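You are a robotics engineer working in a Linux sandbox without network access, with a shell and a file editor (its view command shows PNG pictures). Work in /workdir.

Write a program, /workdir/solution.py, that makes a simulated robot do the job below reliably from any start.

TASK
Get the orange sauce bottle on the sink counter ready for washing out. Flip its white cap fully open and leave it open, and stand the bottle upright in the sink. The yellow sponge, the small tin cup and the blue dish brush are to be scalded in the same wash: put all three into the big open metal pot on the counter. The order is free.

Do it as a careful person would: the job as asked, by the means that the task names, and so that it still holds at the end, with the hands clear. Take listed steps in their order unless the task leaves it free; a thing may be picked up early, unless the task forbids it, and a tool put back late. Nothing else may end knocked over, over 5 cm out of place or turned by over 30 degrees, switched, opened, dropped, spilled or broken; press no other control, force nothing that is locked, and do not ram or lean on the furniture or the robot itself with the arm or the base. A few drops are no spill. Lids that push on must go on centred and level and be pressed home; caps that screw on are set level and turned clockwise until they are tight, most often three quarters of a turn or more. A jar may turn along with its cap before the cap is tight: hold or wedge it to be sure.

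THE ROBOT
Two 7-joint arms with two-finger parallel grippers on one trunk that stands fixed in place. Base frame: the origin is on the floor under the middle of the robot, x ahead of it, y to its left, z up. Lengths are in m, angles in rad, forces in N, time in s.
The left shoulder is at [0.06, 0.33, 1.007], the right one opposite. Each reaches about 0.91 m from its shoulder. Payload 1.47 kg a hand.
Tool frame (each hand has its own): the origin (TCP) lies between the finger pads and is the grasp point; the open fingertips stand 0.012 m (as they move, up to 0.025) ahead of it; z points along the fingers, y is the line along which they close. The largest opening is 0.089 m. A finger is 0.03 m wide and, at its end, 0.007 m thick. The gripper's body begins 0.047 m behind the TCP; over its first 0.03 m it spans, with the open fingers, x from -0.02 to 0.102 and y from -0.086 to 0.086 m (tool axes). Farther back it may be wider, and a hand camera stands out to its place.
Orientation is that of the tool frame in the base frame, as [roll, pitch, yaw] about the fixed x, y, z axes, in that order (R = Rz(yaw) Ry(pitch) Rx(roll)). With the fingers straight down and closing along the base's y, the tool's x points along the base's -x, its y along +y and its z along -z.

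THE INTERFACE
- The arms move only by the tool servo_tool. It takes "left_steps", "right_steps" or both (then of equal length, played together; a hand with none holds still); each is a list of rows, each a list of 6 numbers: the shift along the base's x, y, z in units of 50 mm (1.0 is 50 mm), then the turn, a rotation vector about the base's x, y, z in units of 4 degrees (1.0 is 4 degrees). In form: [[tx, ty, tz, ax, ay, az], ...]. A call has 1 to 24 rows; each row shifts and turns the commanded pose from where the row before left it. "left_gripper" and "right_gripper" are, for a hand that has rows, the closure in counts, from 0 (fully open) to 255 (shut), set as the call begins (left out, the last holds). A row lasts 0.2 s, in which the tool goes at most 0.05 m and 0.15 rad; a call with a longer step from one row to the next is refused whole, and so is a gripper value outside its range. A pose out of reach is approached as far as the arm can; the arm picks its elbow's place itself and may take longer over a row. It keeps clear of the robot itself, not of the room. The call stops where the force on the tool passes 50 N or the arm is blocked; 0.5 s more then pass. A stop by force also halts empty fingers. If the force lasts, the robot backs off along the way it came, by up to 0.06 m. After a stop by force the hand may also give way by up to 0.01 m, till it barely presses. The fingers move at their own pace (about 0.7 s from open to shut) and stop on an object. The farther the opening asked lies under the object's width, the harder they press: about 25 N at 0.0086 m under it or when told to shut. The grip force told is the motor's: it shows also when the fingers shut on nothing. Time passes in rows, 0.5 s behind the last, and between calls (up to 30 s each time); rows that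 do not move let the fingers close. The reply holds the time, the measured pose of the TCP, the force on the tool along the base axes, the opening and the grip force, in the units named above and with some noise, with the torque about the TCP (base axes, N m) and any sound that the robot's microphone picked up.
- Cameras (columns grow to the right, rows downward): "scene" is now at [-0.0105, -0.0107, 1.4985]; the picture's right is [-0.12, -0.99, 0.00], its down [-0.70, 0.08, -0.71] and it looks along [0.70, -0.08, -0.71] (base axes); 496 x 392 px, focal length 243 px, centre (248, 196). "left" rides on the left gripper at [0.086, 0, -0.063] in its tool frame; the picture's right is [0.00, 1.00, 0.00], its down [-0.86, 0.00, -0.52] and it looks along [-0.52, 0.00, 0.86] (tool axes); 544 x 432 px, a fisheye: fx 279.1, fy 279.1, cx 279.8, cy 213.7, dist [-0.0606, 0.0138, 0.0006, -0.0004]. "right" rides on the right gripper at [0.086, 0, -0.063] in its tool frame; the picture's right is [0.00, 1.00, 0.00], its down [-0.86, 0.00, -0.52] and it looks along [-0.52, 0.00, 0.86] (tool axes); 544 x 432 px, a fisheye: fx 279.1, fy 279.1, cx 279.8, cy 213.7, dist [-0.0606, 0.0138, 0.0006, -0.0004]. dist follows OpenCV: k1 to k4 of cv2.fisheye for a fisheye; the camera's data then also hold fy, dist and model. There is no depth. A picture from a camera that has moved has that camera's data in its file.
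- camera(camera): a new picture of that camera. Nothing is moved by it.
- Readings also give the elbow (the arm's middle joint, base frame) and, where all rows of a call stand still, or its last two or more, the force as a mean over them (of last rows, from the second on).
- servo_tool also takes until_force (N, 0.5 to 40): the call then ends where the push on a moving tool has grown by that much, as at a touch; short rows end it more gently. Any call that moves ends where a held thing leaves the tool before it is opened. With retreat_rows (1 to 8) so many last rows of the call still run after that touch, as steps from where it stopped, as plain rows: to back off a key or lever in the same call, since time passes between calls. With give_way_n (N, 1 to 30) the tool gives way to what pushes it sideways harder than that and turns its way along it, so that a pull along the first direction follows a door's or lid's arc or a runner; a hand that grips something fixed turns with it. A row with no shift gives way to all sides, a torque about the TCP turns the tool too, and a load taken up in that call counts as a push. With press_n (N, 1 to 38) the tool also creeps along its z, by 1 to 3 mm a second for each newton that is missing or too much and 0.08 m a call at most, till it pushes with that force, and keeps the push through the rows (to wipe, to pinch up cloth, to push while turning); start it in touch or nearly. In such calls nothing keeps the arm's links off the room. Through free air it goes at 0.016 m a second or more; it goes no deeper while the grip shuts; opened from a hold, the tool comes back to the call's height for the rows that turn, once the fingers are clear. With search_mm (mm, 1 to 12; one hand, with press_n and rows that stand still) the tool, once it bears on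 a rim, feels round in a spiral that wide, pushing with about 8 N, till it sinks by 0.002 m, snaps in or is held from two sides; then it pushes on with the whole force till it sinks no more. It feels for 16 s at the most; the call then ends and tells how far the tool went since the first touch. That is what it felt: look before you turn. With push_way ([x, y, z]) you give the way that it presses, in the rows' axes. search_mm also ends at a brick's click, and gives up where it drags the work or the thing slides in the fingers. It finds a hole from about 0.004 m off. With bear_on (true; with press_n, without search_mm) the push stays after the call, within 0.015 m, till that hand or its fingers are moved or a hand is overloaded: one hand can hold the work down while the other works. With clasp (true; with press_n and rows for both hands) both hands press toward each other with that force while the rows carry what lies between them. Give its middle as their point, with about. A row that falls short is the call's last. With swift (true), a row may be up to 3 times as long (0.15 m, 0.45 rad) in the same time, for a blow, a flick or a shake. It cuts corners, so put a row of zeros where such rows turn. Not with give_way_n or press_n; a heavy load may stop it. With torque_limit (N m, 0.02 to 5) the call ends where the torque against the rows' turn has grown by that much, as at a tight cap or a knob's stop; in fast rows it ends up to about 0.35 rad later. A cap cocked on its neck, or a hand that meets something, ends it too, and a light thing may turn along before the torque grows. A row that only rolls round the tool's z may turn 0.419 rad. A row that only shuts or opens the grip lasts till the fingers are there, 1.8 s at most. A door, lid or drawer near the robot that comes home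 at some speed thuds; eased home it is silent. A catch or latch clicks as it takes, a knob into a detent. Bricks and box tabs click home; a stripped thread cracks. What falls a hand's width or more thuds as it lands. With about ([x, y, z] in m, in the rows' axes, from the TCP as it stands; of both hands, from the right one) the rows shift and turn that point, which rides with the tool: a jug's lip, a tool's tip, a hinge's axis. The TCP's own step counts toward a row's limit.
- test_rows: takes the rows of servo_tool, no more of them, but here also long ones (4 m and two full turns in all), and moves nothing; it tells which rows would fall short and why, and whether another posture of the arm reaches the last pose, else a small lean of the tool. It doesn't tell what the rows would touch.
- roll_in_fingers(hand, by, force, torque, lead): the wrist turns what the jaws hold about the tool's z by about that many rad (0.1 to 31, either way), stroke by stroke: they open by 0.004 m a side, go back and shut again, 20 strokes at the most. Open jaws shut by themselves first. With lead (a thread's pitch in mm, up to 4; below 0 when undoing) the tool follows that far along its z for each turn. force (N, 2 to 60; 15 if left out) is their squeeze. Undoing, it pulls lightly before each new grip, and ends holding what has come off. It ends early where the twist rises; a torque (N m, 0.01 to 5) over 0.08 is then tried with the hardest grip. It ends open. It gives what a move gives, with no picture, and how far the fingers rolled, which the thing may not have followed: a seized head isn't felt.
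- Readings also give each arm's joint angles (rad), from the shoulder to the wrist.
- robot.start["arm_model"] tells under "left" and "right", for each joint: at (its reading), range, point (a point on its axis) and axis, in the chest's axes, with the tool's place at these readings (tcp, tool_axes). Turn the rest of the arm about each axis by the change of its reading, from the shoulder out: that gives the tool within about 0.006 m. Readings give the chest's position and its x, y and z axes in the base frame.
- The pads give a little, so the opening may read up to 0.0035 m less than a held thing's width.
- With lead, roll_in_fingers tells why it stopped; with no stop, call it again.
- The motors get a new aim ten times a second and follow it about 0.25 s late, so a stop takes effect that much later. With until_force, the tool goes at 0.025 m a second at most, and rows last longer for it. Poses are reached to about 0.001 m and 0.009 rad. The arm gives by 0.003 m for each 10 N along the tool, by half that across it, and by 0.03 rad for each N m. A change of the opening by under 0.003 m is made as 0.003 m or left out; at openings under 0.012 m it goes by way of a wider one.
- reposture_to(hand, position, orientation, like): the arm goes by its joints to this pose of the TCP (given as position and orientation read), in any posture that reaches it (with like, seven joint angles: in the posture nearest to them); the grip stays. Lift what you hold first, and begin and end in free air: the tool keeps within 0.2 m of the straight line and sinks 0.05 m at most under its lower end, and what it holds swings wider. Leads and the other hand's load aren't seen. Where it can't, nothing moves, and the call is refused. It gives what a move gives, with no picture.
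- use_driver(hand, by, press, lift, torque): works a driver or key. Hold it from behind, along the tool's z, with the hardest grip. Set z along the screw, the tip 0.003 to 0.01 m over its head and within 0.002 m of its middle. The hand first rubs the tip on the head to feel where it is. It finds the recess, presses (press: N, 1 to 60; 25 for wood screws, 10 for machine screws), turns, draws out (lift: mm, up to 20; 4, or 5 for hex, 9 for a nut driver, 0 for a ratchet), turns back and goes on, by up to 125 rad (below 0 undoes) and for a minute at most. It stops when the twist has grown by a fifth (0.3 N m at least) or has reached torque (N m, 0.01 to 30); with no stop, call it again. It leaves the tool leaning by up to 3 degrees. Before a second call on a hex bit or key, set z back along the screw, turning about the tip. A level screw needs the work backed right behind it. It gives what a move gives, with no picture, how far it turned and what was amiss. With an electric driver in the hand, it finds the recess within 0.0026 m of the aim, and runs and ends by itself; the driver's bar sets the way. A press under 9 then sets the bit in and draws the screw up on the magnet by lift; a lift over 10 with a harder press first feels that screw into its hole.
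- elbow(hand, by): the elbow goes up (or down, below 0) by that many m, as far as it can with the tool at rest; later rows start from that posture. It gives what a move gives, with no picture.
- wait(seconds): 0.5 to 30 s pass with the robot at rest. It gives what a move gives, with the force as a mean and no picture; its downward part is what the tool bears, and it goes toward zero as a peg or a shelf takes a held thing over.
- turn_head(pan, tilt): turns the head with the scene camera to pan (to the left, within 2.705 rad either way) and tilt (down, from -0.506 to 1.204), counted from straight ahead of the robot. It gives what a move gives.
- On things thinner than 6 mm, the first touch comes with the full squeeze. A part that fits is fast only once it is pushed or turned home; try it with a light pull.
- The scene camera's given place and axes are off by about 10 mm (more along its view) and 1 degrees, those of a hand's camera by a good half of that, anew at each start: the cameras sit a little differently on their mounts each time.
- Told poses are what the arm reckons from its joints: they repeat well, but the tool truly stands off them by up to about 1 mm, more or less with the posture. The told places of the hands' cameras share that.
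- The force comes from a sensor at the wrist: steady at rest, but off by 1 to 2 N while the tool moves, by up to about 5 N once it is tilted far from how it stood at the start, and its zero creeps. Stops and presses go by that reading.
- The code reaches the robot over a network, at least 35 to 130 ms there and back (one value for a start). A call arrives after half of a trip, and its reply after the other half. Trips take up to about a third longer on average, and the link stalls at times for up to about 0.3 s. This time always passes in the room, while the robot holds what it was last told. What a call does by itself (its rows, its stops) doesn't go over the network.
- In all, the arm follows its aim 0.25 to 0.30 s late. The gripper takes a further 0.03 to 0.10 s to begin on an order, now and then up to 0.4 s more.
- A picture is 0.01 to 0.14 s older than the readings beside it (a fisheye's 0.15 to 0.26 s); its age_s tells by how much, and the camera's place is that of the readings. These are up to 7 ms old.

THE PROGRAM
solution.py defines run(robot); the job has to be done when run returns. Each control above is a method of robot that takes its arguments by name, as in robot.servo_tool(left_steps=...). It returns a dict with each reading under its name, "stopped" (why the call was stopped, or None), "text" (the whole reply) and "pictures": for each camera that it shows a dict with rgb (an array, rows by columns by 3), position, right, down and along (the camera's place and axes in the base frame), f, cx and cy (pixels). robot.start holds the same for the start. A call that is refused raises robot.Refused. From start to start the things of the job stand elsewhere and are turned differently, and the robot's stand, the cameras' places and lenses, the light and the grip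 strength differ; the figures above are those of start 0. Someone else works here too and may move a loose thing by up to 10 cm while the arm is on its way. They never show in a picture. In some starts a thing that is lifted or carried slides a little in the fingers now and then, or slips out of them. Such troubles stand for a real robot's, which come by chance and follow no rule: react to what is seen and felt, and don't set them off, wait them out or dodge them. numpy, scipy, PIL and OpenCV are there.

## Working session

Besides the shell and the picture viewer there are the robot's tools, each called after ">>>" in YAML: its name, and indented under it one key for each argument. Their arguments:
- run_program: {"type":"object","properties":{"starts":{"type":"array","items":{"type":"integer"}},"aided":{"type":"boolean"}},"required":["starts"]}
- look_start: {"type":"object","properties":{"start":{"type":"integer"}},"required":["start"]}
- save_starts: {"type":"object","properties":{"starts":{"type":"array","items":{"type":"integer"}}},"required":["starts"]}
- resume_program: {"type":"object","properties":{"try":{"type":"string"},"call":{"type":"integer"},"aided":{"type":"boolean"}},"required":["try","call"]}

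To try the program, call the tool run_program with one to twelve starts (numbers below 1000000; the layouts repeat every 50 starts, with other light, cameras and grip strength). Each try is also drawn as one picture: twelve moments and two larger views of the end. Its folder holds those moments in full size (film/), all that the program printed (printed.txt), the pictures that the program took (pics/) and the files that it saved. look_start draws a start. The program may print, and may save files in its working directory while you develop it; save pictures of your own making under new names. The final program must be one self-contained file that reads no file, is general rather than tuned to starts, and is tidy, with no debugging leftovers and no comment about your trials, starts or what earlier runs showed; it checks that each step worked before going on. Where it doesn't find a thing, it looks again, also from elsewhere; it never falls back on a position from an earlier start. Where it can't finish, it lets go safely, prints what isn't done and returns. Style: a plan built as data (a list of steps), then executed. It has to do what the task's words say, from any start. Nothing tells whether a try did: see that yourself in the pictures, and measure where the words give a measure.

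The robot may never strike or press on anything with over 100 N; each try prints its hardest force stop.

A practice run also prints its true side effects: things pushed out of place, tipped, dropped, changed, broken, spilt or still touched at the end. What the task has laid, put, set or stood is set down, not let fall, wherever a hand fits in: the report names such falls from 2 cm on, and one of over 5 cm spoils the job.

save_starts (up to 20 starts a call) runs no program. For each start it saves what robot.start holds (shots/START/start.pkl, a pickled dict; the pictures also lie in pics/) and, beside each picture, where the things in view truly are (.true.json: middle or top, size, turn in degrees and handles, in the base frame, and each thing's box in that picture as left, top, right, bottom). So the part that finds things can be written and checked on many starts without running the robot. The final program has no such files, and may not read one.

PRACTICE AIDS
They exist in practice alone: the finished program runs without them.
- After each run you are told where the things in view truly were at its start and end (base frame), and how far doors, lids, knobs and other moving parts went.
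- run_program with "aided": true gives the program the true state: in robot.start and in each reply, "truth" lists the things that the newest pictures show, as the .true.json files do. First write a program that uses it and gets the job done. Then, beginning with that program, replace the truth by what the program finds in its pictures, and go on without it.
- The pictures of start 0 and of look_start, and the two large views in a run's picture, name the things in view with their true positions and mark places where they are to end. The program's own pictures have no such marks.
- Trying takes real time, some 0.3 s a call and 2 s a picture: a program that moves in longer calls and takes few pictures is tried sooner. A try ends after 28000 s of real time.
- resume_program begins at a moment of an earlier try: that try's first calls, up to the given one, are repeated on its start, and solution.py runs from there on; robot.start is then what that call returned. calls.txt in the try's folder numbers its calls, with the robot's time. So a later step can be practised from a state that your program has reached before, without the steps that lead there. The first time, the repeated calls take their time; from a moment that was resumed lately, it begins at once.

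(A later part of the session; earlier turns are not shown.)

```bash
cd /workdir; cat src/c_find.py
```

```text
# ---------------------------------------------------------------- the things

BASIN = np.array([0.148, 0.198])                            # half sizes of the sink's opening
BASIN_DEPTH = 0.127
FRONT, BACK, RIGHT, LEFT = -0.259, 0.239, -0.289, 0.872     # counter edges, from the sink's middle
POT_RADIUS, POT_HEIGHT, POT_FLOOR = 0.120, 0.182, 0.004
HANDLE = np.array([0.136, 0.031, 0.160])                    # end of a handle's bar, in the pot's axes
CAP_RADIUS, CAP_BOTTOM, CAP_TOP = 0.020, 0.180, 0.2045
HINGE = np.array([-CAP_RADIUS, 0.0, 0.194])                 # the thumb tab points along +x
LID_STOP = 150.0


def oval(half_x, half_y, z, power=2.7):
    unit = ring(1.0, 0.0, 32)[:, :2]
    unit /= (np.abs(unit) ** power).sum(1, keepdims=True) ** (1 / power)
    return np.column_stack([unit * (half_x, half_y), np.full(len(unit), z)])


def knob(x, z, radius):
    return np.vstack([ring(radius, z, 16), ring(0.6 * radius, z + 0.006, 8),
                      ring(0.6 * radius, z - 0.006, 8)]) + (x, 0, 0)


def lid(angle):
    """Lid and thumb tab, opened by an angle."""
    swing = turn((0, -1, 0), angle)
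    return [(part - HINGE) @ swing.T + HINGE for part in (
        np.vstack([ring(CAP_RADIUS, HINGE[2]), ring(CAP_RADIUS, CAP_TOP)]),
        block((0.018, 0.025), (-0.0075, 0.0075), (0.195, 0.199)))]


@dataclass
class Shape:
    parts: list             # convex pieces, standing on z = 0
    colour: str             # None for bare metal
    level: float            # height at which it is searched for
    size: float             # radius over which its colour is gathered
    turns: tuple            # first guesses of its turn, from the long axis of its colour
    posts: list             # x, y, radius and height of upright cylinders that cover it
    sure: float             # support from which it counts as found


SHAPES = {
    "sponge": Shape([block((-0.044, 0.044), (-0.030, 0.030), (0.0, 0.026))], "yellow", 0.015, 0.06, (0, 60, 120),
                    [(x, 0, 0.038, 0.03) for x in (-0.018, 0.018)], 0.30),
    "cup": Shape([np.vstack([ring(0.0398, 0), ring(0.0385, 0.047), ring(0.0357, 0.0535), ring(0.029, 0.0562)])],
                 None, 0.03, 0.04, (0,), [(0, 0, 0.04, 0.057)], 0.42),
    "brush": Shape([np.vstack([knob(-0.111, 0.006, 0.0114), knob(-0.027, 0.018, 0.011)]),
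                    np.vstack([knob(-0.027, 0.018, 0.011), knob(0.032, 0.031, 0.0085)]),
                    np.vstack([knob(0.032, 0.031, 0.0085), knob(0.084, 0.031, 0.008)]),
                    knob(0.099, 0.030, 0.021)], "blue", 0.02, 0.25, (0, 180),
                   [(x, 0, 0.014, 0.04) for x in np.arange(-0.11, 0.08, 0.02)] + [(0.099, 0, 0.027, 0.04)], 0.30),
    "bottle": Shape([np.vstack([oval(0.0255, 0.0403, 0.004), oval(0.0253, 0.0402, 0.119), oval(0.0242, 0.0384, 0.135),
                                oval(0.0194, 0.022, 0.164, 2.2), ring(0.015, 0.175)]),
                     np.vstack([ring(CAP_RADIUS, CAP_BOTTOM), ring(CAP_RADIUS, HINGE[2])])], "orange", 0.145, 0.04,
                    (0, 45, 90, 135), [(0, y, 0.028, 0.16) for y in (-0.015, 0.015)] + [(0, 0, 0.026, 0.207)], 0.30),
}


@dataclass
class Thing:
    name: str
    position: np.ndarray    # middle of its underside
    yaw: float
    lid_angle: float = 0.0

    def parts(self):
        return [placed(part, self.position, self.yaw) for part in SHAPES[self.name].parts]

    def points(self):
        bristles = [ring(0.024, 0.002, 12) + (0.099, 0, 0)] if self.name == "brush" else []
        return np.vstack(self.parts() + [placed(part, self.position, self.yaw) for part in bristles])

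    def frame(self):
        return Pose(self.position, turn(UP, self.yaw))

    def posts(self):
        posts = np.array(SHAPES[self.name].posts + [(-0.035, 0, 0.022, 0.24)] * (self.lid_angle > 0))
        feet = placed(posts[:, :3] * (1, 1, 0), self.position, self.yaw)
        return np.column_stack([feet[:, :2], posts[:, 2], feet[:, 2] + posts[:, 3]])

    def support(self, views):
        """How well the pictures show the thing in this place: about 0.5 if they do, 0 if not."""
        colour, parts = SHAPES[self.name].colour, self.parts()
        if self.name == "bottle":
            cap = np.vstack([parts[1], placed(lid(0)[0], self.position)]) if self.lid_angle == 0 else parts[1]
            scores = [(v.colour_support(parts[0], colour) + v.edge_support(parts[0]) + v.edge_support(cap)) / 3
                      for v in views]
        elif colour:
            scores = [np.mean([v.colour_support(part, colour) for part in parts]) for v in views]
        else:
            scores = [v.edge_support(parts[0]) for v in views]
        return float(np.mean(scores))

    def fitted(self, views, step=0.003):
        """The same thing, shifted and turned to where the pictures show it best."""
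        def moved(q):
            return replace(self, position=np.r_[q[:2], self.position[2]], yaw=wrap(q[2]) if len(q) > 2 else 0.0)
        count = 2 if self.name == "cup" else 3
        return moved(climb(lambda q: moved(q).support(views),
                           np.r_[self.position[:2], self.yaw][:count], (step, step, 1000 * step)[:count]))

    def certainty(self, views):
        """Support, counted over the part of the thing that the pictures can show."""
        return self.support(views) / max(0.5, np.mean([view.shows(self.points()) for view in views]))


def find_sink(views, level):
    """The middle of the sink's opening, from its outline and the edges of the counter."""
    grid = Grid((0.25, 1.15), (-0.8, 0.8), 0.002)
    circle = ring(1.0, 0.0, 500)[:, :2]
    unit = circle / (circle ** 4).sum(1, keepdims=True) ** 0.25
    normals = unit ** 3 / BASIN
    points, normals = [unit * BASIN], [normals / np.linalg.norm(normals, axis=1, keepdims=True)]
    for start, end, normal in (((FRONT, RIGHT), (FRONT, 0.4), (1, 0)), ((BACK, RIGHT), (BACK, 0.4), (1, 0)),
                               ((FRONT, RIGHT), (BACK, RIGHT), (0, 1))):
        points.append(np.linspace(start, end, 120))
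        normals.append(np.tile(normal, (120, 1)))
    score = grid.match(sum(grid.edges(view, level) for view in views), np.vstack(points), np.vstack(normals))
    return np.r_[grid.peaks(score, 1)[0], level] if score.max() > 0.25 * len(views) else None


def find_pot(views, grid, level):
    """The middle of the pot's underside, from its bright rim."""
    rim = ring(POT_RADIUS, POT_HEIGHT, 300)
    score = grid.match(sum(grid.edges(view, level + POT_HEIGHT) for view in views), rim, rim / POT_RADIUS)
    borders = [ring(POT_RADIUS + half, POT_HEIGHT, 60) for half in (-0.002, 0.002)]

    def support(xy):
        return np.mean([view.edge_support(border + (*xy, level)) for view in views for border in borders])

    best = climb(support, grid.peaks(score, 1)[0], (0.002, 0.002))
    return np.r_[best, level] if support(best) > 0.2 else None


def find_handles(pot, views):
    """The azimuth of the pot's handles."""
    bar = np.vstack([ring(0.0035, 0, 8)[:, [0, 2, 1]] + HANDLE * (1, end, 1) for end in (-1, 1)])
    return max(range(0, 180, 2), key=lambda azimuth: sum(
        view.edge_support(placed(bar, pot, azimuth + half)) for view in views for half in (0, 180)))


def pot_has_left(pot, view):
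    """Whether the view would show the pot's rim, and doesn't."""
    rim = ring(POT_RADIUS, POT_HEIGHT, 60)

    def support(xy):
        return max(view.edge_support(ring(POT_RADIUS + half, POT_HEIGHT, 60) + (*xy, pot[2])) for half in (-0.002, 0.002))

    share = view.shows(rim + pot)
    best = climb(support, pot[:2], (0.002, 0.002))
    return share > 0.4 and (support(best) < 0.25 * share or np.linalg.norm(best - pot[:2]) > 0.01)


def first_guesses(name, views, grid, level):
    """Places and turns where the thing may stand on a level surface."""
    shape = SHAPES[name]
    if shape.colour is None:
        score = sum(grid.match(sum(grid.edges(view, level + z) for view in views), ring(r, 0, 120), ring(1, 0, 120))
                    for z, r in ((0.003, 0.0395), (0.05, 0.038)))
        return [(xy, 0.0) for xy in grid.peaks(score, 15)]
    points = grid.at(level + shape.level)
    clear = np.array([grid.clear(view, points) for view in views])
    share = (clear * [view.from_above(view.map(shape.colour), points) for view in views]).sum(0) / (clear.sum(0) + 0.3)
    smooth = cv2.GaussianBlur(share, (0, 0), 5)
    guesses = []
    for peak in grid.peaks(smooth * (smooth > 0.1) - (smooth <= 0.1), 6):
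        weights = share ** 2 * (np.hypot(grid.x - peak[0], grid.y - peak[1]) < shape.size)
        if weights.sum() > 30:
            spots, weights = points[..., :2].reshape(-1, 2), weights.ravel()
            middle = np.average(spots, 0, weights)
            axis = azimuth_of(np.linalg.eigh(np.cov(spots.T, aweights=weights))[1][:, 1])
            if all(np.linalg.norm(middle - other) > 0.015 for other, _ in guesses):
                guesses += [(middle, axis + angle) for angle in shape.turns]
    return guesses


def tab_support(bottle, views):
    """How much better the shut cap's outline fits with a thumb tab on the side of bottle.yaw than without."""
    disc, tab = (placed(part, bottle.position, bottle.yaw) for part in lid(0))
    cap = np.vstack([disc, bottle.parts()[1]])
    total = 0.0
    for view in views:
        for part, other, sign, count in ((tab, cap, 1, 32), (cap, tab, -1, 128)):
            pixels, normals = view.outline(part, count)
            hull = cv2.convexHull(view.project(other).astype(np.float32))
            depth = np.array([cv2.pointPolygonTest(hull, tuple(pixel), True) for pixel in pixels.tolist()])
            total += sign * view.edges_along(pixels, normals)[sign * depth < -1.5].sum()
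    return total / len(views)


def cap_as_seen(bottle, views):
    """The bottle with its thumb tab on the side and its lid at the angle that the views show."""
    def lid_support(option):
        disc = placed(lid(option.lid_angle)[0], option.position, option.yaw)
        return np.mean([view.edge_support(disc) for view in views])

    sides = [replace(bottle, yaw=wrap(bottle.yaw + half), lid_angle=0.0) for half in (0, 180)]
    best = max((replace(side, lid_angle=float(angle)) for side in sides for angle in range(0, 140, 3)), key=lid_support)
    return best if best.lid_angle > 12 else max(sides, key=lambda side: tab_support(side, views))
```

```bash
cd /workdir; cat src/d_room.py src/e_plan.py
```

```text
# ---------------------------------------------------------------- the arms as bodies

SHOULDERS = {"left": np.array([0.06, 0.33, 1.007]), "right": np.array([0.06, -0.33, 1.007])}
UPPER_ARM, FOREARM, REACH = 0.298, 0.351, 0.640
OPEN = 0.0888
CAMERA = np.array([0.086, 0.0, -0.063])


@dataclass
class Pose:
    position: np.ndarray
    axes: np.ndarray

    def shifted(self, shift):
        return Pose(self.position + shift, self.axes)

    def backed(self, distance):
        return self.shifted(-distance * self.axes[:, 2])

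    def distance(self, other):
        """Distance that counts a turn of a radian as 0.1 m."""
        return (np.linalg.norm(self.position - other.position)
                + 0.1 * Rotation.from_matrix(self.axes @ other.axes.T).magnitude())

    def to_room(self, points):
        return points @ self.axes.T + self.position

    def to_tool(self, points):
        return (points - self.position) @ self.axes

    def lean(self):
        """The turn that leans fingers pointing straight down into this pose."""
        axis = np.cross(-UP, self.axes[:, 2])
        size = np.linalg.norm(axis)
        return axis / (size + 1e-12) * np.arctan2(size, -self.axes[2, 2])

    def camera_side(self):
        return azimuth_of(Rotation.from_rotvec(self.lean()).inv().apply(self.axes[:, 0].copy()))


def outward(hand, position):
    return azimuth_of(position - SHOULDERS[hand])


def wrist_turn(hand, pose):
    """The camera's side, counted from the side away from the shoulder. The wrist can't pass 180."""
    return wrap(pose.camera_side() - outward(hand, pose.backed(0.2).position))


def between(hand, start, end, share):
    """A pose on the way from start to end, turning the way that the wrist can."""
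    sweep = wrap(end.camera_side() - start.camera_side())
    sweep += 360 * round((wrist_turn(hand, end) - wrist_turn(hand, start) - sweep) / 360)
    lean = Rotation.from_rotvec(start.lean() + share * (end.lean() - start.lean())).as_matrix()
    return Pose(start.position + share * (end.position - start.position),
                lean @ hand_axes(start.camera_side() + share * sweep))


def steps_along(hand, poses, step, spin):
    """Poses no farther apart than step and spin, from after the first of the poses to the last."""
    steps = []
    for start, end in zip(poses, poses[1:]):
        angle = (np.degrees(np.linalg.norm(end.lean() - start.lean()))
                 + 2 * np.degrees(Rotation.from_matrix(hand_axes(between(hand, start, end, 0.5).camera_side())
                                                       @ hand_axes(start.camera_side()).T).magnitude()))
        count = int(max(np.linalg.norm(end.position - start.position) / step, angle / spin)) + 1
        steps += [between(hand, start, end, (k + 1) / count) for k in range(count)]
    return steps


def wrist_of(hand, pose):
    """The wrist's middle and the forearm's direction, with the elbow up."""
    fingers, flange = pose.axes[:, 2], pose.backed(0.247).position
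    inward = Rotation.from_rotvec(pose.lean()).apply(-heading(outward(hand, flange)))
    wrist = flange + 0.076 * inward
    span = wrist - SHOULDERS[hand]
    length = np.clip(np.linalg.norm(span), 0.1, UPPER_ARM + FOREARM - 1e-4)
    drop = np.arccos((FOREARM ** 2 + length ** 2 - UPPER_ARM ** 2) / (2 * FOREARM * length)) + 0.22
    slope = np.arcsin(np.clip(span[2] / length, -1, 1)) - drop
    forearm = np.cos(slope) * heading(azimuth_of(span)) + np.sin(slope) * UP
    across = -forearm + (forearm @ fingers) * fingers
    if across @ inward > 0.4:
        wrist = flange + 0.076 * across / np.linalg.norm(across)
    return wrist, forearm


def spare_reach(hand, pose):
    return REACH - np.linalg.norm(wrist_of(hand, pose)[0] - SHOULDERS[hand])


def within_reach(hand, pose, spare=0.005):
    """The pose, leaned away from the shoulder as far as the arm needs to reach it."""
    axis = heading(outward(hand, pose.position) - 90)
    for angle in range(0, 60, 3):
        leaned = Pose(pose.position, turn(axis, angle) @ pose.axes)
        if spare_reach(hand, leaned) > spare:
            break
    return leaned


def fingertip(width):
    """How far the fingertips stand ahead of the TCP."""
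    return 0.025 - 0.013 * (width / OPEN) ** 2


@lru_cache(maxsize=None)
def hand_balls(width):
    """Middles and radii of balls that cover the hand, in tool axes; the first eight are the fingertips."""
    half, tip, links = width / 2, fingertip(width), 0.052 + 0.034 * width / OPEN
    points = [block((-0.015, 0.015), (-half - 0.007, -half, half, half + 0.007), (tip,)),
              block((-0.015, 0.015), (-half - 0.014, half + 0.014), (tip - 0.03,)),
              block((-0.019, 0.019), (-half - 0.03, half + 0.03), (tip - 0.055,)),
              block((-0.02, 0.02), (-links, links), (-0.06, -0.08)),
              block((-0.03, 0.03), (-0.054, -0.02, 0.02, 0.054), (-0.05, -0.085, -0.12)),
              block((-0.038, 0.038), (-0.03, 0.0, 0.03), (-0.15,)),
              block((0.0,), (-0.054, 0.054), (-0.15,)),
              block((0.055, 0.08, 0.11), (-0.016, 0.016), (-0.06, -0.10)),
              block((-0.06,), (-0.02, 0.02), (-0.083, -0.122))]
    points = np.vstack(points)
    return (np.vstack([points, block((0,), (0,), (-0.165, -0.21, -0.255))]),
            np.r_[np.zeros(len(points)), 0.05, 0.045, 0.045])


def arm_balls(hand, pose, width):
    points, radii = hand_balls(round(width, 3))
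    wrist, forearm = wrist_of(hand, pose)
    back = np.array([0.0, 0.05, 0.10, 0.16, 0.22, 0.29])
    return (np.vstack([pose.to_room(points), wrist - np.outer(back, forearm)]),
            np.r_[radii, 0.055, 0.06, 0.06, 0.055, 0.05, 0.05])


# ---------------------------------------------------------------- the room

class Room:
    """What is known of the counter and the things on it."""

    def __init__(self, sink):
        self.sink, self.level = sink, sink[2]
        self.pot, self.handles, self.things = None, 0.0, {}

    def grid(self, level):
        if level < self.level - 0.05:
            return Grid(self.sink[0] + BASIN[0] * np.array([-1, 1]), self.sink[1] + BASIN[1] * np.array([-1, 1]), 0.002)
        return Grid(self.sink[0] + np.array([FRONT, BACK]), self.sink[1] + np.array([RIGHT, LEFT]), 0.002)

    def inside_basin(self, points):
        """How far level points lie inside the sink's opening."""
        corner = np.abs(points[..., :2] - self.sink[:2]) - (BASIN - 0.09)
        return 0.09 - np.linalg.norm(np.maximum(corner, 0), axis=-1) - np.minimum(corner.max(-1), 0)

    def on_counter(self, points):
        """How far level points lie inside the edges of the counter top."""
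        x, y = (points[..., :2] - self.sink[:2]).T
        return np.minimum.reduce([x - FRONT, BACK - x, y - RIGHT, LEFT - y, -self.inside_basin(points)])

    def in_pot(self, thing):
        return np.linalg.norm((thing.position - self.pot)[:2]) < POT_RADIUS

    def above_surfaces(self, points):
        """Distance from the counter top and from the sink."""
        x, _, z = (points - self.sink).T
        basin = np.minimum(self.inside_basin(points) - 0.01 + 0.15 * np.minimum(z, 0), z + BASIN_DEPTH)
        return np.maximum.reduce([z, FRONT - x, basin])

    def from_walls(self, points):
        x, y, z = (points - self.sink).T
        tap = np.maximum.reduce([-x, y + 0.08, 0.17 - z])
        return np.minimum.reduce([np.maximum(y - RIGHT, FRONT - 0.1 - x), BACK - 0.02 - x, tap])

    def from_pot(self, points, inside=False):
        radius, z = np.linalg.norm((points - self.pot)[..., :2], axis=-1), points[..., 2] - self.pot[2]
        if inside:
            return np.maximum(POT_RADIUS - 0.003 - radius, z - POT_HEIGHT)
        out, aside, _ = np.abs((points - self.pot) @ turn(UP, self.handles)).T
        handles = np.maximum.reduce([out - HANDLE[0], aside - HANDLE[1] - 0.005, np.abs(z - HANDLE[2])]) - 0.006
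        return np.minimum(np.maximum(radius - POT_RADIUS - 0.003, z - POT_HEIGHT), handles)

    def from_things(self, points, without=()):
        posts = [thing.posts() for name, thing in self.things.items() if name not in without]
        if not posts:
            return np.ones(len(points))
        posts = np.vstack(posts)
        aside = np.linalg.norm(points[:, None, :2] - posts[:, :2], axis=2) - posts[:, 2]
        return np.maximum(aside, points[:, 2:] - posts[:, 3]).min(1)

    def free_space(self, points, without=(), inside_pot=False):
        """Distance from all that stands up from the counter."""
        return np.minimum.reduce([self.from_walls(points), self.from_pot(points, inside_pot),
                                  self.from_things(points, without)])

    def clearance(self, hand, pose, width, load=None, without=(), inside_pot=False):
        """The least gap between the arm, with its load in tool axes, and anything else."""
        points, radii = arm_balls(hand, pose, width)
        gaps = [self.free_space(points, without, inside_pot) - radii, (self.above_surfaces(points) - radii)[12:]]
        if load is not None:
            gaps.append(self.free_space(pose.to_room(load), without, inside_pot))
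        return float(np.concatenate(gaps).min())

    def views_of(self, thing, views):
        """The views in which nothing known hides the thing."""
        target = thing.position + SHAPES[thing.name].level * UP
        shares = np.linspace(0.03, 1, 60)[:, None]

        def hidden(view):
            line = target + shares * (view.position - target)
            near_pot = np.linalg.norm((line - self.pot)[:, :2], axis=1) - POT_RADIUS
            wall = -near_pot if self.in_pot(thing) else near_pot
            return (np.maximum(wall, line[:, 2] - self.pot[2] - POT_HEIGHT).min() < 0.005
                    or self.from_things(line, [thing.name]).min() < 0.0 or self.above_surfaces(line).min() < 0.0)

        return [view for view in views if view.shows(thing.points()) > 0.4 and not hidden(view)]

    def find(self, name, views):
        """The thing as the views show it, on the counter or on the floor of the sink; None if they don't."""
        known = self.things.get(name)
        best, best_score = None, 0.0
        for level in (self.level, self.level - BASIN_DEPTH)[:1 if name == "cup" else 2]:
            for xy, yaw in first_guesses(name, views, self.grid(level), level):
                thing = Thing(name, np.r_[xy, level], yaw, known.lid_angle if known else 0.0)
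                usable = self.views_of(thing, views)
                if len(usable) >= 2 and self.from_things(thing.position[None] + 0.01 * UP, [name])[0] > 0:
                    thing = thing.fitted(usable, 0.005)
                    certainty = thing.certainty(usable)
                    score = (certainty - 0.2) * np.sqrt(len(usable))
                    if certainty > SHAPES[name].sure and score > best_score:
                        best, best_score = thing, score
        return best


# ---------------------------------------------------------------- choosing poses

@dataclass
class Grip:
    point: tuple            # where the pads bear, in the thing's axes
    sides: tuple            # camera sides that close the jaws the right way, from the thing's turn
    leans: range
    best_lean: float
    opening: float
    widths: tuple           # least and greatest reading of a good hold
    squeeze: float = 0.0    # the opening to ask for
    tilt: float = 0.0       # how far from upright it may be let go in the pot
    yaws: tuple = (0,)      # turns in which the left hand takes it well


GRIPS = {
    "sponge": Grip((0, 0, 0.013), (0, 180), range(-25, 36, 5), 0, 0.086, (0.040, 0.066), 0.046, 30, (90, 120, 60)),
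    "cup": Grip((0, 0, 0.036), tuple(range(0, 360, 10)), range(-35, 31, 5), 5, OPEN, (0.068, 0.083), 0.0, 25),
    "brush": Grip((0, 0, 0.023), (0, 180), range(0, 41, 5), 40, 0.055, (0.009, 0.028), 0.0, 45, (90, -90, 60, -120)),
    "bottle": Grip((0, 0, 0.187), (0, 180), range(-20, 26, 5), 0, 0.07, (0.035, 0.044)),
}
HOVER = 0.07
WRIST_LIMIT = 145.0


def rate(room, hand, poses, width, load=None, without=()):
    """The clearance along some poses, up to what is ample; below 0 if the arm can't take them."""
    if any(abs(wrist_turn(hand, pose)) > WRIST_LIMIT for pose in poses) or spare_reach(hand, poses[0]) < 0:
        return -1.0
    return min(0.022, *(room.clearance(hand, pose, width, load, without) for pose in poses))


def grasps(room, hand, thing):
    """All the ways in which the hand can take the thing, the best first, with their clearances."""
    grip, found = GRIPS[thing.name], []
    tip = fingertip(grip.widths[0])
    for side in grip.sides:
        for lean in grip.leans:
            pose = Pose(thing.frame().to_room(np.array(grip.point)), hand_axes(thing.yaw + side, lean))
            pose = pose.backed(tip - 0.012)
            lowest = pose.to_room(block((-0.015, 0.015), (0,), (tip,)))[:, 2].min()
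            pose = pose.shifted(max(0.0, thing.position[2] + 0.005 - lowest) * UP)
            gap = rate(room, hand, [pose.backed(d) for d in (0, HOVER / 2, HOVER)], grip.opening, without=[thing.name])
            if gap > 0.006 and spare_reach(hand, within_reach(hand, pose.backed(HOVER))) > 0:
                worth = gap - 0.0004 * abs(lean - grip.best_lean) - 0.00002 * abs(wrist_turn(hand, pose))
                found.append((worth, gap, pose))
    return [(pose, gap) for _, gap, pose in sorted(found, key=lambda entry: -entry[0])]


def easy_to_take(room, thing):
    """Whether the left hand has room to take the thing with about the lean that suits it."""
    return any(gap > 0.015 and abs(np.degrees(np.linalg.norm(pose.lean())) - abs(GRIPS[thing.name].best_lean)) < 12
               for pose, gap in grasps(room, "left", thing)[:1])


def side_hold(bottle):
    """The pose that holds the bottle by its flat faces and leaves its cap free."""
    return Pose(bottle.frame().to_room(np.array([0.0, -0.01, 0.10])), hand_axes(bottle.yaw + 90, 80))


@dataclass
class Load:
    """A thing in the hand, with the tool's pose in the thing's own axes."""
    thing: Thing
    grasp: Pose

    @staticmethod
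    def of(thing, pose):
        frame = thing.frame()
        return Load(thing, Pose(frame.to_tool(pose.position), frame.axes.T @ pose.axes))

    def points(self):
        """Points of the thing in tool axes."""
        return self.grasp.to_tool(replace(self.thing, position=np.zeros(3), yaw=0.0).points()[::3])

    def pose_for(self, thing):
        """The tool's pose that stands the load in the place of thing."""
        frame = thing.frame()
        return Pose(frame.to_room(self.grasp.position), frame.axes @ self.grasp.axes)

    def carried_by(self, pose):
        """The load as it is when the tool has this pose, and its tilt."""
        axes = pose.axes @ self.grasp.axes.T
        thing = replace(self.thing, position=pose.position - axes @ self.grasp.position, yaw=azimuth_of(axes[:, 0]))
        return thing, float(np.degrees(np.arccos(np.clip(axes[2, 2], -1, 1))))


def route(room, hand, start, goal, width, load=None, without=()):
    """The lowest clear way from start to goal, as a list of poses; None if there is none."""
    points = None if load is None else load.points()
    upright = load is not None and load.thing.name == "bottle"

    def gap(pose):
        low = pose.to_room(hand_balls(round(width, 3))[0][:8] if points is None else points)
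        return min(room.clearance(hand, pose, width, points, without), room.above_surfaces(low).min() + 0.012,
                   spare_reach(hand, pose) + 0.025)

    needed = min(0.022, gap(start), gap(goal)) - 0.003
    best, best_gap = None, min(0.008, needed)

    def via(pose, z, toward, shift):
        aim = SHOULDERS[hand] if toward == "shoulder" else room.pot
        raised = Pose(np.r_[(pose.position + shift * heading(azimuth_of(aim - pose.position)))[:2], z], pose.axes)
        return raised if upright else within_reach(hand, raised)

    def ways():
        yield [start, goal]
        for rise in np.arange(0.0, 0.25, 0.04):
            z = max(start.position[2], goal.position[2]) + rise
            yield [start, via(start, z, "pot", -0.05), goal]
            for toward, shift in (("shoulder", 0.0), ("shoulder", 0.06), ("pot", -0.05), ("shoulder", 0.14)):
                yield [start, via(start, z, toward, shift), via(goal, z, toward, shift), goal]

    for way in ways():
        least = 1.0
        for pose in steps_along(hand, way, 0.025, 12):
            least = min(least, gap(pose))
            if least < best_gap:
                break
        if least >= needed:
            return way
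        if least > best_gap:
            best, best_gap = way, least
    return best


POT_PLACES = {"sponge": (135.0, 0.06), "cup": (-95.0, 0.06), "brush": (180.0, 0.0)}   # bearing and radius


def way_into_pot(room, load, width):
    """Poses of the left hand from above the rim down to where the load meets the bottom of the pot."""
    name, points = load.thing.name, load.points()
    away = outward("left", room.pot)
    bearing, radius = POT_PLACES[name]
    place = room.pot + radius * heading(away + bearing)
    others = [other for other, thing in room.things.items() if other == name or room.in_pot(thing)]
    outside = [other for other in room.things if other == name or other not in others]

    def pose_at(q, side, lowest):
        axes = Rotation.from_rotvec(np.radians([q[2], q[3], 0])).as_matrix() @ hand_axes(side)
        return Pose(room.pot + (q[0], q[1], lowest - (points @ axes[2]).min()), axes)

    def slack(pose):
        return min(room.clearance("left", pose, width, None, [name], True) - 0.012, spare_reach("left", pose),
                   room.from_pot(pose.to_room(points), True).min() - 0.007,
                   (WRIST_LIMIT - abs(wrist_turn("left", pose))) / 1000)

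    def worth(q):
        pose = pose_at(q, q[4], POT_FLOOR)
        thing, tilt = load.carried_by(pose)
        apart = room.from_things(pose.to_room(points), outside).min()
        return (5 * min(slack(pose), 0.0) + 0.5 * min(slack(pose), 0.005) + min(apart, 0.005) - 0.0005 * tilt
                - 0.4 * np.linalg.norm((thing.position - place)[:2]))

    lean = 10 * heading(away - 90)[:2]
    bottom = max((climb(worth, [0, 0, *lean, away + side], (0.01, 0.01, 5, 5, 15)) for side in (-120, -40, 40, 120)), key=worth)
    side, q, way = bottom[4], bottom[:4], [pose_at(bottom, bottom[4], POT_FLOOR)]
    for lowest in np.linspace(POT_FLOOR, POT_HEIGHT + 0.025, 8)[1:]:
        def ease(p, last=q):
            change = np.linalg.norm((p - last) * (1, 1, 0.002, 0.002))
            return min(slack(pose_at(p, side, lowest)), 0.008) - 0.1 * change
        q = climb(ease, q, (0.005, 0.005, 3, 3))
        way.insert(0, pose_at(q, side, lowest))
    return way if min(slack(pose) for pose in steps_along("left", way, 0.01, 5)) > -0.007 else None


def free_spots(room, thing, yaws, wish):
    """Places where the thing stands well on the counter, the nearest to wish first."""
    grid = Grid(room.sink[0] + np.array([FRONT, 0.0]), room.sink[1] + np.array([RIGHT, LEFT]), 0.01)
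    spots = grid.at(room.level).reshape(-1, 3)
    spots = spots[(room.on_counter(spots) > 0.03) & (room.free_space(spots + 0.01 * UP, [thing.name]) > 0.05)]
    for spot in spots[np.argsort(np.linalg.norm((spots - wish)[:, :2], axis=1))]:
        for yaw in yaws:
            moved = replace(thing, position=spot, yaw=yaw)
            points = moved.points()
            if room.on_counter(points).min() > 0.015 and room.free_space(points, [thing.name]).min() > 0.025:
                yield moved


def lookouts(room, hand, target, distance, start, count):
    """Poses from which the hand's camera sees the target, well apart from each other."""
    sight = np.array([-np.sin(np.radians(22)), 0.0, np.cos(np.radians(22))])
    options = []
    for far in (distance, distance + 0.06, distance + 0.12):
        for side in range(-120, 121, 30):
            for lean in (0, 22, 45):
                axes = hand_axes(outward(hand, target) + side, lean)
                pose = Pose(target - axes @ (CAMERA + far * sight), axes)
                line = np.linspace(pose.to_room(CAMERA), target, 20)[:-3]
                if (rate(room, hand, [pose], OPEN) > 0.02 and pose.position[2] > room.level + 0.1
                        and room.from_pot(line, room.from_pot(target[None])[0] < 0).min() > 0.01):
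                    options.append(pose)
        if len(options) >= 3 * count:
            break
    chosen = sorted(options, key=lambda pose: np.linalg.norm(pose.position - start.position)
                    + 0.001 * abs(wrist_turn(hand, pose) - wrist_turn(hand, start)))[:1]
    while 0 < len(chosen) < min(count, len(options)):
        chosen.append(max(options, key=lambda pose: min(
            np.linalg.norm(pose.to_room(CAMERA) - other.to_room(CAMERA)) for other in chosen)
            - 0.0002 * abs(wrist_turn(hand, pose) - wrist_turn(hand, chosen[-1]))))
    return chosen
```

```bash
cd /workdir; cat src/f_body.py src/g_job.py
```

```text
# ---------------------------------------------------------------- moving the robot

class Trouble(Exception):
    """A step didn't go as planned."""


class Body:
    """The robot's controls in terms of poses and openings."""

    def __init__(self, robot):
        self.robot, self.reading = robot, robot.start
        self.mounts = {}
        self.trail = {hand: [] for hand in SHOULDERS}

    def call(self, control, **arguments):
        try:
            self.reading = getattr(self.robot, control)(**arguments)
        except self.robot.Refused as refusal:
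            raise Trouble(f"{control} was refused: {refusal}") from None
        return self.reading["stopped"]

    def pose(self, hand):
        return Pose(np.array(self.reading[f"{hand}_position"]),
                    Rotation.from_euler("xyz", self.reading[f"{hand}_orientation"]).as_matrix())

    def width(self, hand):
        return self.reading[f"{hand}_width"]

    def force(self, hand):
        self.call("wait", seconds=0.6)
        return np.array(self.reading[f"{hand}_mean force"])

    def look(self, hand):
        self.call("wait", seconds=0.5)
        pose = self.pose(hand)
        view = View(hand, self.robot.camera(camera=hand)["pictures"][hand], (pose.position, pose.axes, self.width(hand)))
        return view.mount(self.mounts.get(hand, np.zeros(6)))

    def jaws(self, hand, opening):
        self.call("servo_tool", **{f"{hand}_steps": [[0.0] * 6], f"{hand}_gripper": round(255 * (1 - opening / OPEN))})
        return self.width(hand)

    def follow(self, hand, poses, step=0.03, spin=7.0, touch=None):
        """Move through the poses. With touch, stop at that force and tell whether it came."""
        ahead = steps_along(hand, [self.pose(hand), *poses], step, spin)
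        while ahead:
            ahead = steps_along(hand, [self.pose(hand), ahead[0]], 0.045, 8.0) + ahead[1:]
            part, ahead = [self.pose(hand), *ahead[:24]], ahead[24:]
            rows = [np.r_[(b.position - a.position) / 0.05,
                          Rotation.from_matrix(b.axes @ a.axes.T).as_rotvec(degrees=True) / 4].tolist()
                    for a, b in zip(part, part[1:])]
            stopped = self.call("servo_tool", **{f"{hand}_steps": rows}, **({"until_force": touch} if touch else {}))
            misses = [pose.distance(self.pose(hand)) for pose in part]
            self.trail[hand] += part[:np.argmin(misses) + 1]
            if stopped and touch and "as was asked" in stopped:
                return True
            if stopped or misses[-1] > 0.02:
                raise Trouble(f"the {hand} arm didn't get there: {stopped or 'out of reach'}")
        return False

    def retrace(self, hand, mark, step=0.02):
        """Go back along the way that the hand came, to where its trail had the length mark."""
        back = self.trail[hand][mark:][::-1]
        corners = back[:1]
        for pose in back[1:]:
            if pose.distance(corners[-1]) > 0.7 * step:
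                corners.append(pose)
        self.follow(hand, corners[1:] + back[-1:], 2 * step)
        del self.trail[hand][mark:]

    def reposture(self, hand, pose):
        """Go to a pose in free air with the elbow up and the wrist unwound."""
        stopped = self.call("reposture_to", hand=hand, position=pose.position.tolist(),
                            orientation=Rotation.from_matrix(pose.axes).as_euler("xyz").tolist(),
                            like=[0.0, -0.95, 0.0, 2.43, 0.0, 1.16, 0.0])
        if stopped:
            raise Trouble(f"the {hand} arm didn't get to its rest: {stopped}")


# ---------------------------------------------------------------- the job

COUNTER_HEIGHT = 0.83
PARK = {"left": Pose(np.array([0.36, 0.40, 1.15]), hand_axes(0, 31)),
        "right": Pose(np.array([0.35, -0.32, 1.15]), hand_axes(0, 31))}
SURVEY = {  # place of the hand; camera side, lean and where to
    "left": [((0.60, 0.42, 1.12), (0, 31, 0)), ((0.50, 0.30, 1.13), (80, 10, 0)),
             ((0.55, 0.15, 1.13), (-110, 10, -20)), ((0.50, 0.05, 1.15), (-25, 60, -25))],
    "right": [((0.36, -0.25, 1.15), (0, 31, 0)), ((0.58, -0.22, 1.10), (0, 31, 0)),
              ((0.48, -0.15, 1.10), (-70, 10, 20)), ((0.48, -0.22, 1.10), (80, 10, 0))],
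}
RELAY = np.array([-0.21, 0.15, 0.0])        # from the sink's middle: where both hands reach well
WORK, WORK_YAW = np.array([-0.19, 0.28, 0.0]), -140.0
SINK_PLACES = [(-0.035, 0.0), (-0.05, -0.03), (-0.045, 0.04), (-0.02, -0.08), (-0.02, 0.08)]
LIFT = 0.015
FLIP_EDGE = np.array([0.015, 0.0, 0.025])   # upper edge of the shut fingertips, in tool axes
FLIP_PATH = [(0.0205, 0.200, 70), (0.020, 0.208, 62), (0.0135, 0.218, 52), (0.002, 0.226, 50),
             (-0.013, 0.232, 50), (-0.027, 0.232, 50)]     # that edge's x and z in the bottle's axes, and the lean


class Job:
    def __init__(self, robot):
        self.body, self.room = Body(robot), None
        self.potted, self.doubted = set(), set()

    # ---- getting about

    def go(self, hand, goal, load=None, without=()):
        way = route(self.room, hand, self.body.pose(hand), goal, self.body.width(hand), load, without)
        if way is None:
            raise Trouble(f"no clear way for the {hand} arm")
        pace = (0.03, 7.0) if load is None else (0.012, 3.5) if load.thing.name == "bottle" else (0.02, 5.0)
        self.body.follow(hand, way[1:], *pace)

    def park(self, hand):
        if self.body.pose(hand).distance(PARK[hand]) > 0.005:
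            if self.room is not None:
                self.go(hand, PARK[hand])
            self.body.reposture(hand, PARK[hand])

    def use(self, hand):
        self.park("right" if hand == "left" else "left")

    # ---- looking

    def survey(self):
        body, views = self.body, []
        for hand in SURVEY:
            self.park(hand)
        for hand, stations in SURVEY.items():
            for position, axes in stations:
                body.follow(hand, [Pose(np.array(position), hand_axes(*axes))])
                views.append(body.look(hand))
            body.follow(hand, [PARK[hand]])
        if self.room is None:
            level, body.mounts = calibrate(views, COUNTER_HEIGHT)
            sink = find_sink(views, level)
            if sink is None:
                raise Trouble("the sink isn't seen")
        room = self.room or Room(sink)
        pot = find_pot(views, room.grid(room.level), room.level)
        if pot is None:
            raise Trouble("the pot isn't seen")
        room.pot, room.handles, self.room = pot, find_handles(pot, views), room
        for name in ("bottle", "brush", "sponge", "cup"):
            if name not in self.potted:
                thing = room.find(name, views)
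                room.things.pop(name, None)
                if thing is not None:
                    room.things[name] = thing

    def known(self, name):
        if name not in self.room.things:
            raise Trouble(f"the {name} isn't seen")
        return self.room.things[name]

    def views_round(self, hand, target, distance, count, near=None):
        views = []
        for pose in lookouts(self.room, hand, target, distance, near or self.body.pose(hand), count):
            self.go(hand, pose)
            views.append(self.body.look(hand))
        if not views:
            raise Trouble(f"the {hand} hand finds no place to look from")
        return views

    def confirm(self, name, views):
        """Make sure that the thing is still where it was seen, and refine its place."""
        known = self.known(name)
        thing = known.fitted(views)
        if (min(thing.certainty([view]) for view in views) < 0.8 * SHAPES[name].sure
                or np.linalg.norm(thing.position - known.position) > 0.012):
            raise Trouble(f"the {name} isn't where it was")
        self.room.things[name] = thing
        return thing

    def watch(self, view, target):
        """Make sure that what stands round the target hasn't been moved."""
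        room = self.room
        gone = [name for name, thing in room.things.items()
                if name != target and name not in self.potted and view.shows(thing.points()) > 0.9
                and room.views_of(thing, [view]) and thing.fitted([view]).certainty([view]) < 0.7 * SHAPES[name].sure]
        if pot_has_left(room.pot, view):
            gone.append("pot")
        for name in set(gone) - self.doubted:
            self.doubted.add(name)
            raise Trouble(f"the {name} isn't where it was")

    # ---- taking and setting down

    def take(self, hand, load):
        """Look at the thing once more from close by, and grip it."""
        body, name = self.body, load.thing.name
        grip = GRIPS[name]
        self.use(hand)
        body.jaws(hand, grip.opening)
        hover = within_reach(hand, load.pose_for(load.thing).backed(HOVER))
        views = self.views_round(hand, load.thing.position + SHAPES[name].level * UP, 0.3, 1, hover)
        self.watch(views[0], name)
        self.confirm(name, views)
        self.go(hand, hover)
        views.append(body.look(hand))
        grasp = load.pose_for(self.confirm(name, views))
        mark = len(body.trail[hand])
        body.follow(hand, [within_reach(hand, grasp.backed(0.8 * HOVER))])
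        touched = body.follow(hand, [grasp], 0.005, touch=4.0)
        problem = f"the fingers met something on their way to the {name}"
        if not touched or body.pose(hand).distance(grasp) < 0.006:
            body.jaws(hand, grip.squeeze)
            body.look(hand)
            if self.holds(hand, name):
                return
            problem = f"the fingers missed the {name}"
        body.jaws(hand, grip.opening)
        body.retrace(hand, mark)
        raise Trouble(problem)

    def holds(self, hand, name):
        return GRIPS[name].widths[0] < self.body.width(hand) < GRIPS[name].widths[1] + 0.003

    def lower(self, hand, way, early):
        """Follow the way down till the load is borne, which may be early by so much."""
        body, bottom = self.body, way[-1]
        touched = (body.follow(hand, [*way[:-1], bottom.shifted(0.012 * UP)], 0.005, touch=4.0)
                   or body.follow(hand, [bottom.shifted(-0.012 * UP)], 0.002, touch=3.0))
        if not touched or body.pose(hand).position[2] - bottom.position[2] > early:
            raise Trouble("the load didn't come to rest where it should")

    def carry(self, hand, load, way, early=0.02):
        """Take the thing, set it down at the end of the way and draw back; put it back if that fails."""
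        body, room, name = self.body, self.room, load.thing.name
        self.take(hand, load)
        origin, mark = body.pose(hand), len(body.trail[hand])
        try:
            body.follow(hand, [origin.shifted(LIFT * UP)], 0.005)
            self.go(hand, way[0], load, [name])
            if not self.holds(hand, name):
                raise Trouble(f"the {name} has slipped")
            above = len(body.trail[hand])
            body.look(hand)
            self.lower(hand, way, early)
        except Trouble:
            if self.holds(hand, name):
                body.retrace(hand, mark + 3)
                body.follow(hand, [origin.shifted(-0.005 * UP)], 0.002, touch=3.0)
                body.jaws(hand, GRIPS[name].opening)
                body.follow(hand, [within_reach(hand, origin.backed(HOVER))], 0.015)
            raise
        thing = load.carried_by(body.pose(hand))[0]
        room.things[name] = replace(thing, position=np.r_[thing.position[:2], load.carried_by(way[-1])[0].position[2]])
        body.jaws(hand, GRIPS[name].opening)
        if room.in_pot(thing):
            room.things[name].position[2] = room.level + POT_FLOOR
            body.retrace(hand, above)
        else:
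            body.follow(hand, [within_reach(hand, body.pose(hand).backed(HOVER))], 0.015)

    def shift(self, hand, name, spots):
        """Move a thing to the first of the spots that the hand can bring it to; False if there is none."""
        room, thing = self.room, self.known(name)
        loads = [Load.of(thing, pose) for pose, _ in grasps(room, hand, thing)[:12]]
        for spot in spots if loads else ():
            for load in loads:
                pose = load.pose_for(spot)
                top = pose.shifted((room.level + LIFT - spot.position[2]) * UP)
                if rate(room, hand, [top, pose, pose.backed(HOVER)], GRIPS[name].opening, without=[name]) > 0.012:
                    self.carry(hand, load, [top, pose])
                    return True
        return False

    # ---- the three things for the pot

    def plan_for_pot(self, name):
        room, thing = self.room, self.known(name)
        for pose, _ in grasps(room, "left", thing)[:12:3]:
            load = Load.of(thing, pose)
            way = way_into_pot(room, load, GRIPS[name].opening)
            if way is not None and load.carried_by(way[-1])[1] < GRIPS[name].tilt:
                return load, way
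        return None

    def bring_near(self, name):
        """Set the thing down where the left hand can take it well."""
        room, thing = self.room, self.known(name)
        wish = thing.position if grasps(room, "left", thing) else room.sink + RELAY

        def spots():
            for spot in islice(free_spots(room, thing, GRIPS[name].yaws, wish), 400):
                if np.linalg.norm(spot.position - thing.position) > 0.03 and easy_to_take(room, spot):
                    yield spot

        if not any(self.shift(hand, name, spots()) for hand in ("left", "right")):
            raise Trouble(f"neither hand can move the {name}")

    def put_in_pot(self, name):
        if name in self.potted:
            return
        plan = self.plan_for_pot(name)
        if plan is None:
            self.bring_near(name)
            plan = self.plan_for_pot(name)
        if plan is None:
            raise Trouble(f"no way into the pot for the {name}")
        self.carry("left", *plan, early=0.04)
        self.body.look("left")
        self.potted.add(name)

    # ---- the bottle

    def read_cap(self, hand):
        self.use(hand)
        bottle = self.known("bottle")
        views = self.views_round(hand, bottle.position + CAP_BOTTOM * UP, 0.2, 3)
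        self.room.things["bottle"] = cap_as_seen(self.confirm("bottle", views), views)
        return self.room.things["bottle"]

    def bottle_to_work(self):
        room, bottle = self.room, self.read_cap("left")
        if not self.shift("left", "bottle", islice(free_spots(room, bottle, [WORK_YAW], room.sink + WORK), 30)):
            raise Trouble("the bottle can't be brought between the hands")

    def hold_bottle(self):
        body = self.body
        top_view = body.look("left")
        bottle = self.confirm("bottle", [top_view])
        body.jaws("left", OPEN)
        self.go("left", side_hold(bottle).backed(HOVER))
        bottle = self.confirm("bottle", [top_view, body.look("left")])
        hold = side_hold(bottle)
        body.follow("left", [hold.backed(0.9 * HOVER)])
        if body.follow("left", [hold], 0.005, touch=3.0) or not 0.046 < body.jaws("left", 0.0) < 0.054:
            raise Trouble("the left hand missed the bottle")

    def flip_lid(self):
        body, bottle = self.body, self.known("bottle")

        def edge_at(x, z, lean):
            axes = hand_axes(bottle.yaw + 180, lean)
            return Pose(bottle.frame().to_room(np.array([x, 0.0, z])) - axes @ FLIP_EDGE, axes)

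        body.jaws("right", 0.0)
        self.go("right", edge_at(0.07, 0.187, 72))
        body.look("right")
        body.follow("right", [edge_at(0.03, 0.187, 72)], 0.01)
        if not body.follow("right", [edge_at(0.014, 0.187, 72)], 0.001, touch=2.0):
            raise Trouble("the fingers didn't find the cap")
        offset = bottle.frame().to_tool(body.pose("right").to_room(FLIP_EDGE))[0] - 0.0197
        body.follow("right", [edge_at(x + offset, z, lean) for x, z, lean in FLIP_PATH], 0.002, 2.0)
        rest = body.force("right")
        for angle in range(108, 176, 4):
            swing = turn((0, -1, 0), angle)
            x, _, z = HINGE + swing @ (0.038, 0, 0)
            body.follow("right", [edge_at(x + offset, z, 50)], 0.002)
            if (rest - body.force("right")) @ bottle.frame().axes @ swing @ UP > 2.0:
                break
        body.follow("right", [edge_at(x + 0.012, z + 0.018, 50), edge_at(0.03, 0.27, 50)], 0.01)
        self.room.things["bottle"] = replace(bottle, lid_angle=LID_STOP)

    def open_cap(self):
        body = self.body
        self.bottle_to_work()
        self.hold_bottle()
        self.flip_lid()
        body.jaws("left", OPEN)
        body.follow("left", [body.pose("left").backed(HOVER)], 0.015)
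        if self.read_cap("right").lid_angle < LID_STOP - 12:
            raise Trouble("the lid isn't fully open")

    def stand_in_sink(self):
        room, bottle = self.room, self.known("bottle")
        floor = room.sink - BASIN_DEPTH * UP
        spots = [replace(bottle, position=floor + (x, y, 0), yaw=bottle.yaw + angle)
                 for x, y in SINK_PLACES for angle in (-25, 0, 25)]
        if not self.shift("right", "bottle", spots):
            raise Trouble("the bottle can't be brought into the sink")
        self.read_cap("right")

    def finish(self):
        for hand in PARK:
            self.park(hand)

    def recover(self):
        for hand in PARK:
            self.body.jaws(hand, OPEN)
        self.survey()


PLAN = [
    ("look round", Job.survey),
    ("put the sponge into the pot", Job.put_in_pot, "sponge"),
    ("put the cup into the pot", Job.put_in_pot, "cup"),
    ("put the brush into the pot", Job.put_in_pot, "brush"),
    ("flip the cap fully open", Job.open_cap),
    ("stand the bottle in the sink", Job.stand_in_sink),
    ("take the hands away", Job.finish),
]
ATTEMPTS = 2


def run(robot):
    job = Job(robot)
    for title, action, *arguments in PLAN:
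        for attempt in range(ATTEMPTS):
            try:
                if attempt:
                    job.recover()
                action(job, *arguments)
                break
            except Trouble as trouble:
                print(f"{title}: {trouble}")
        else:
            print(f"Not done: {title}")
            return
```

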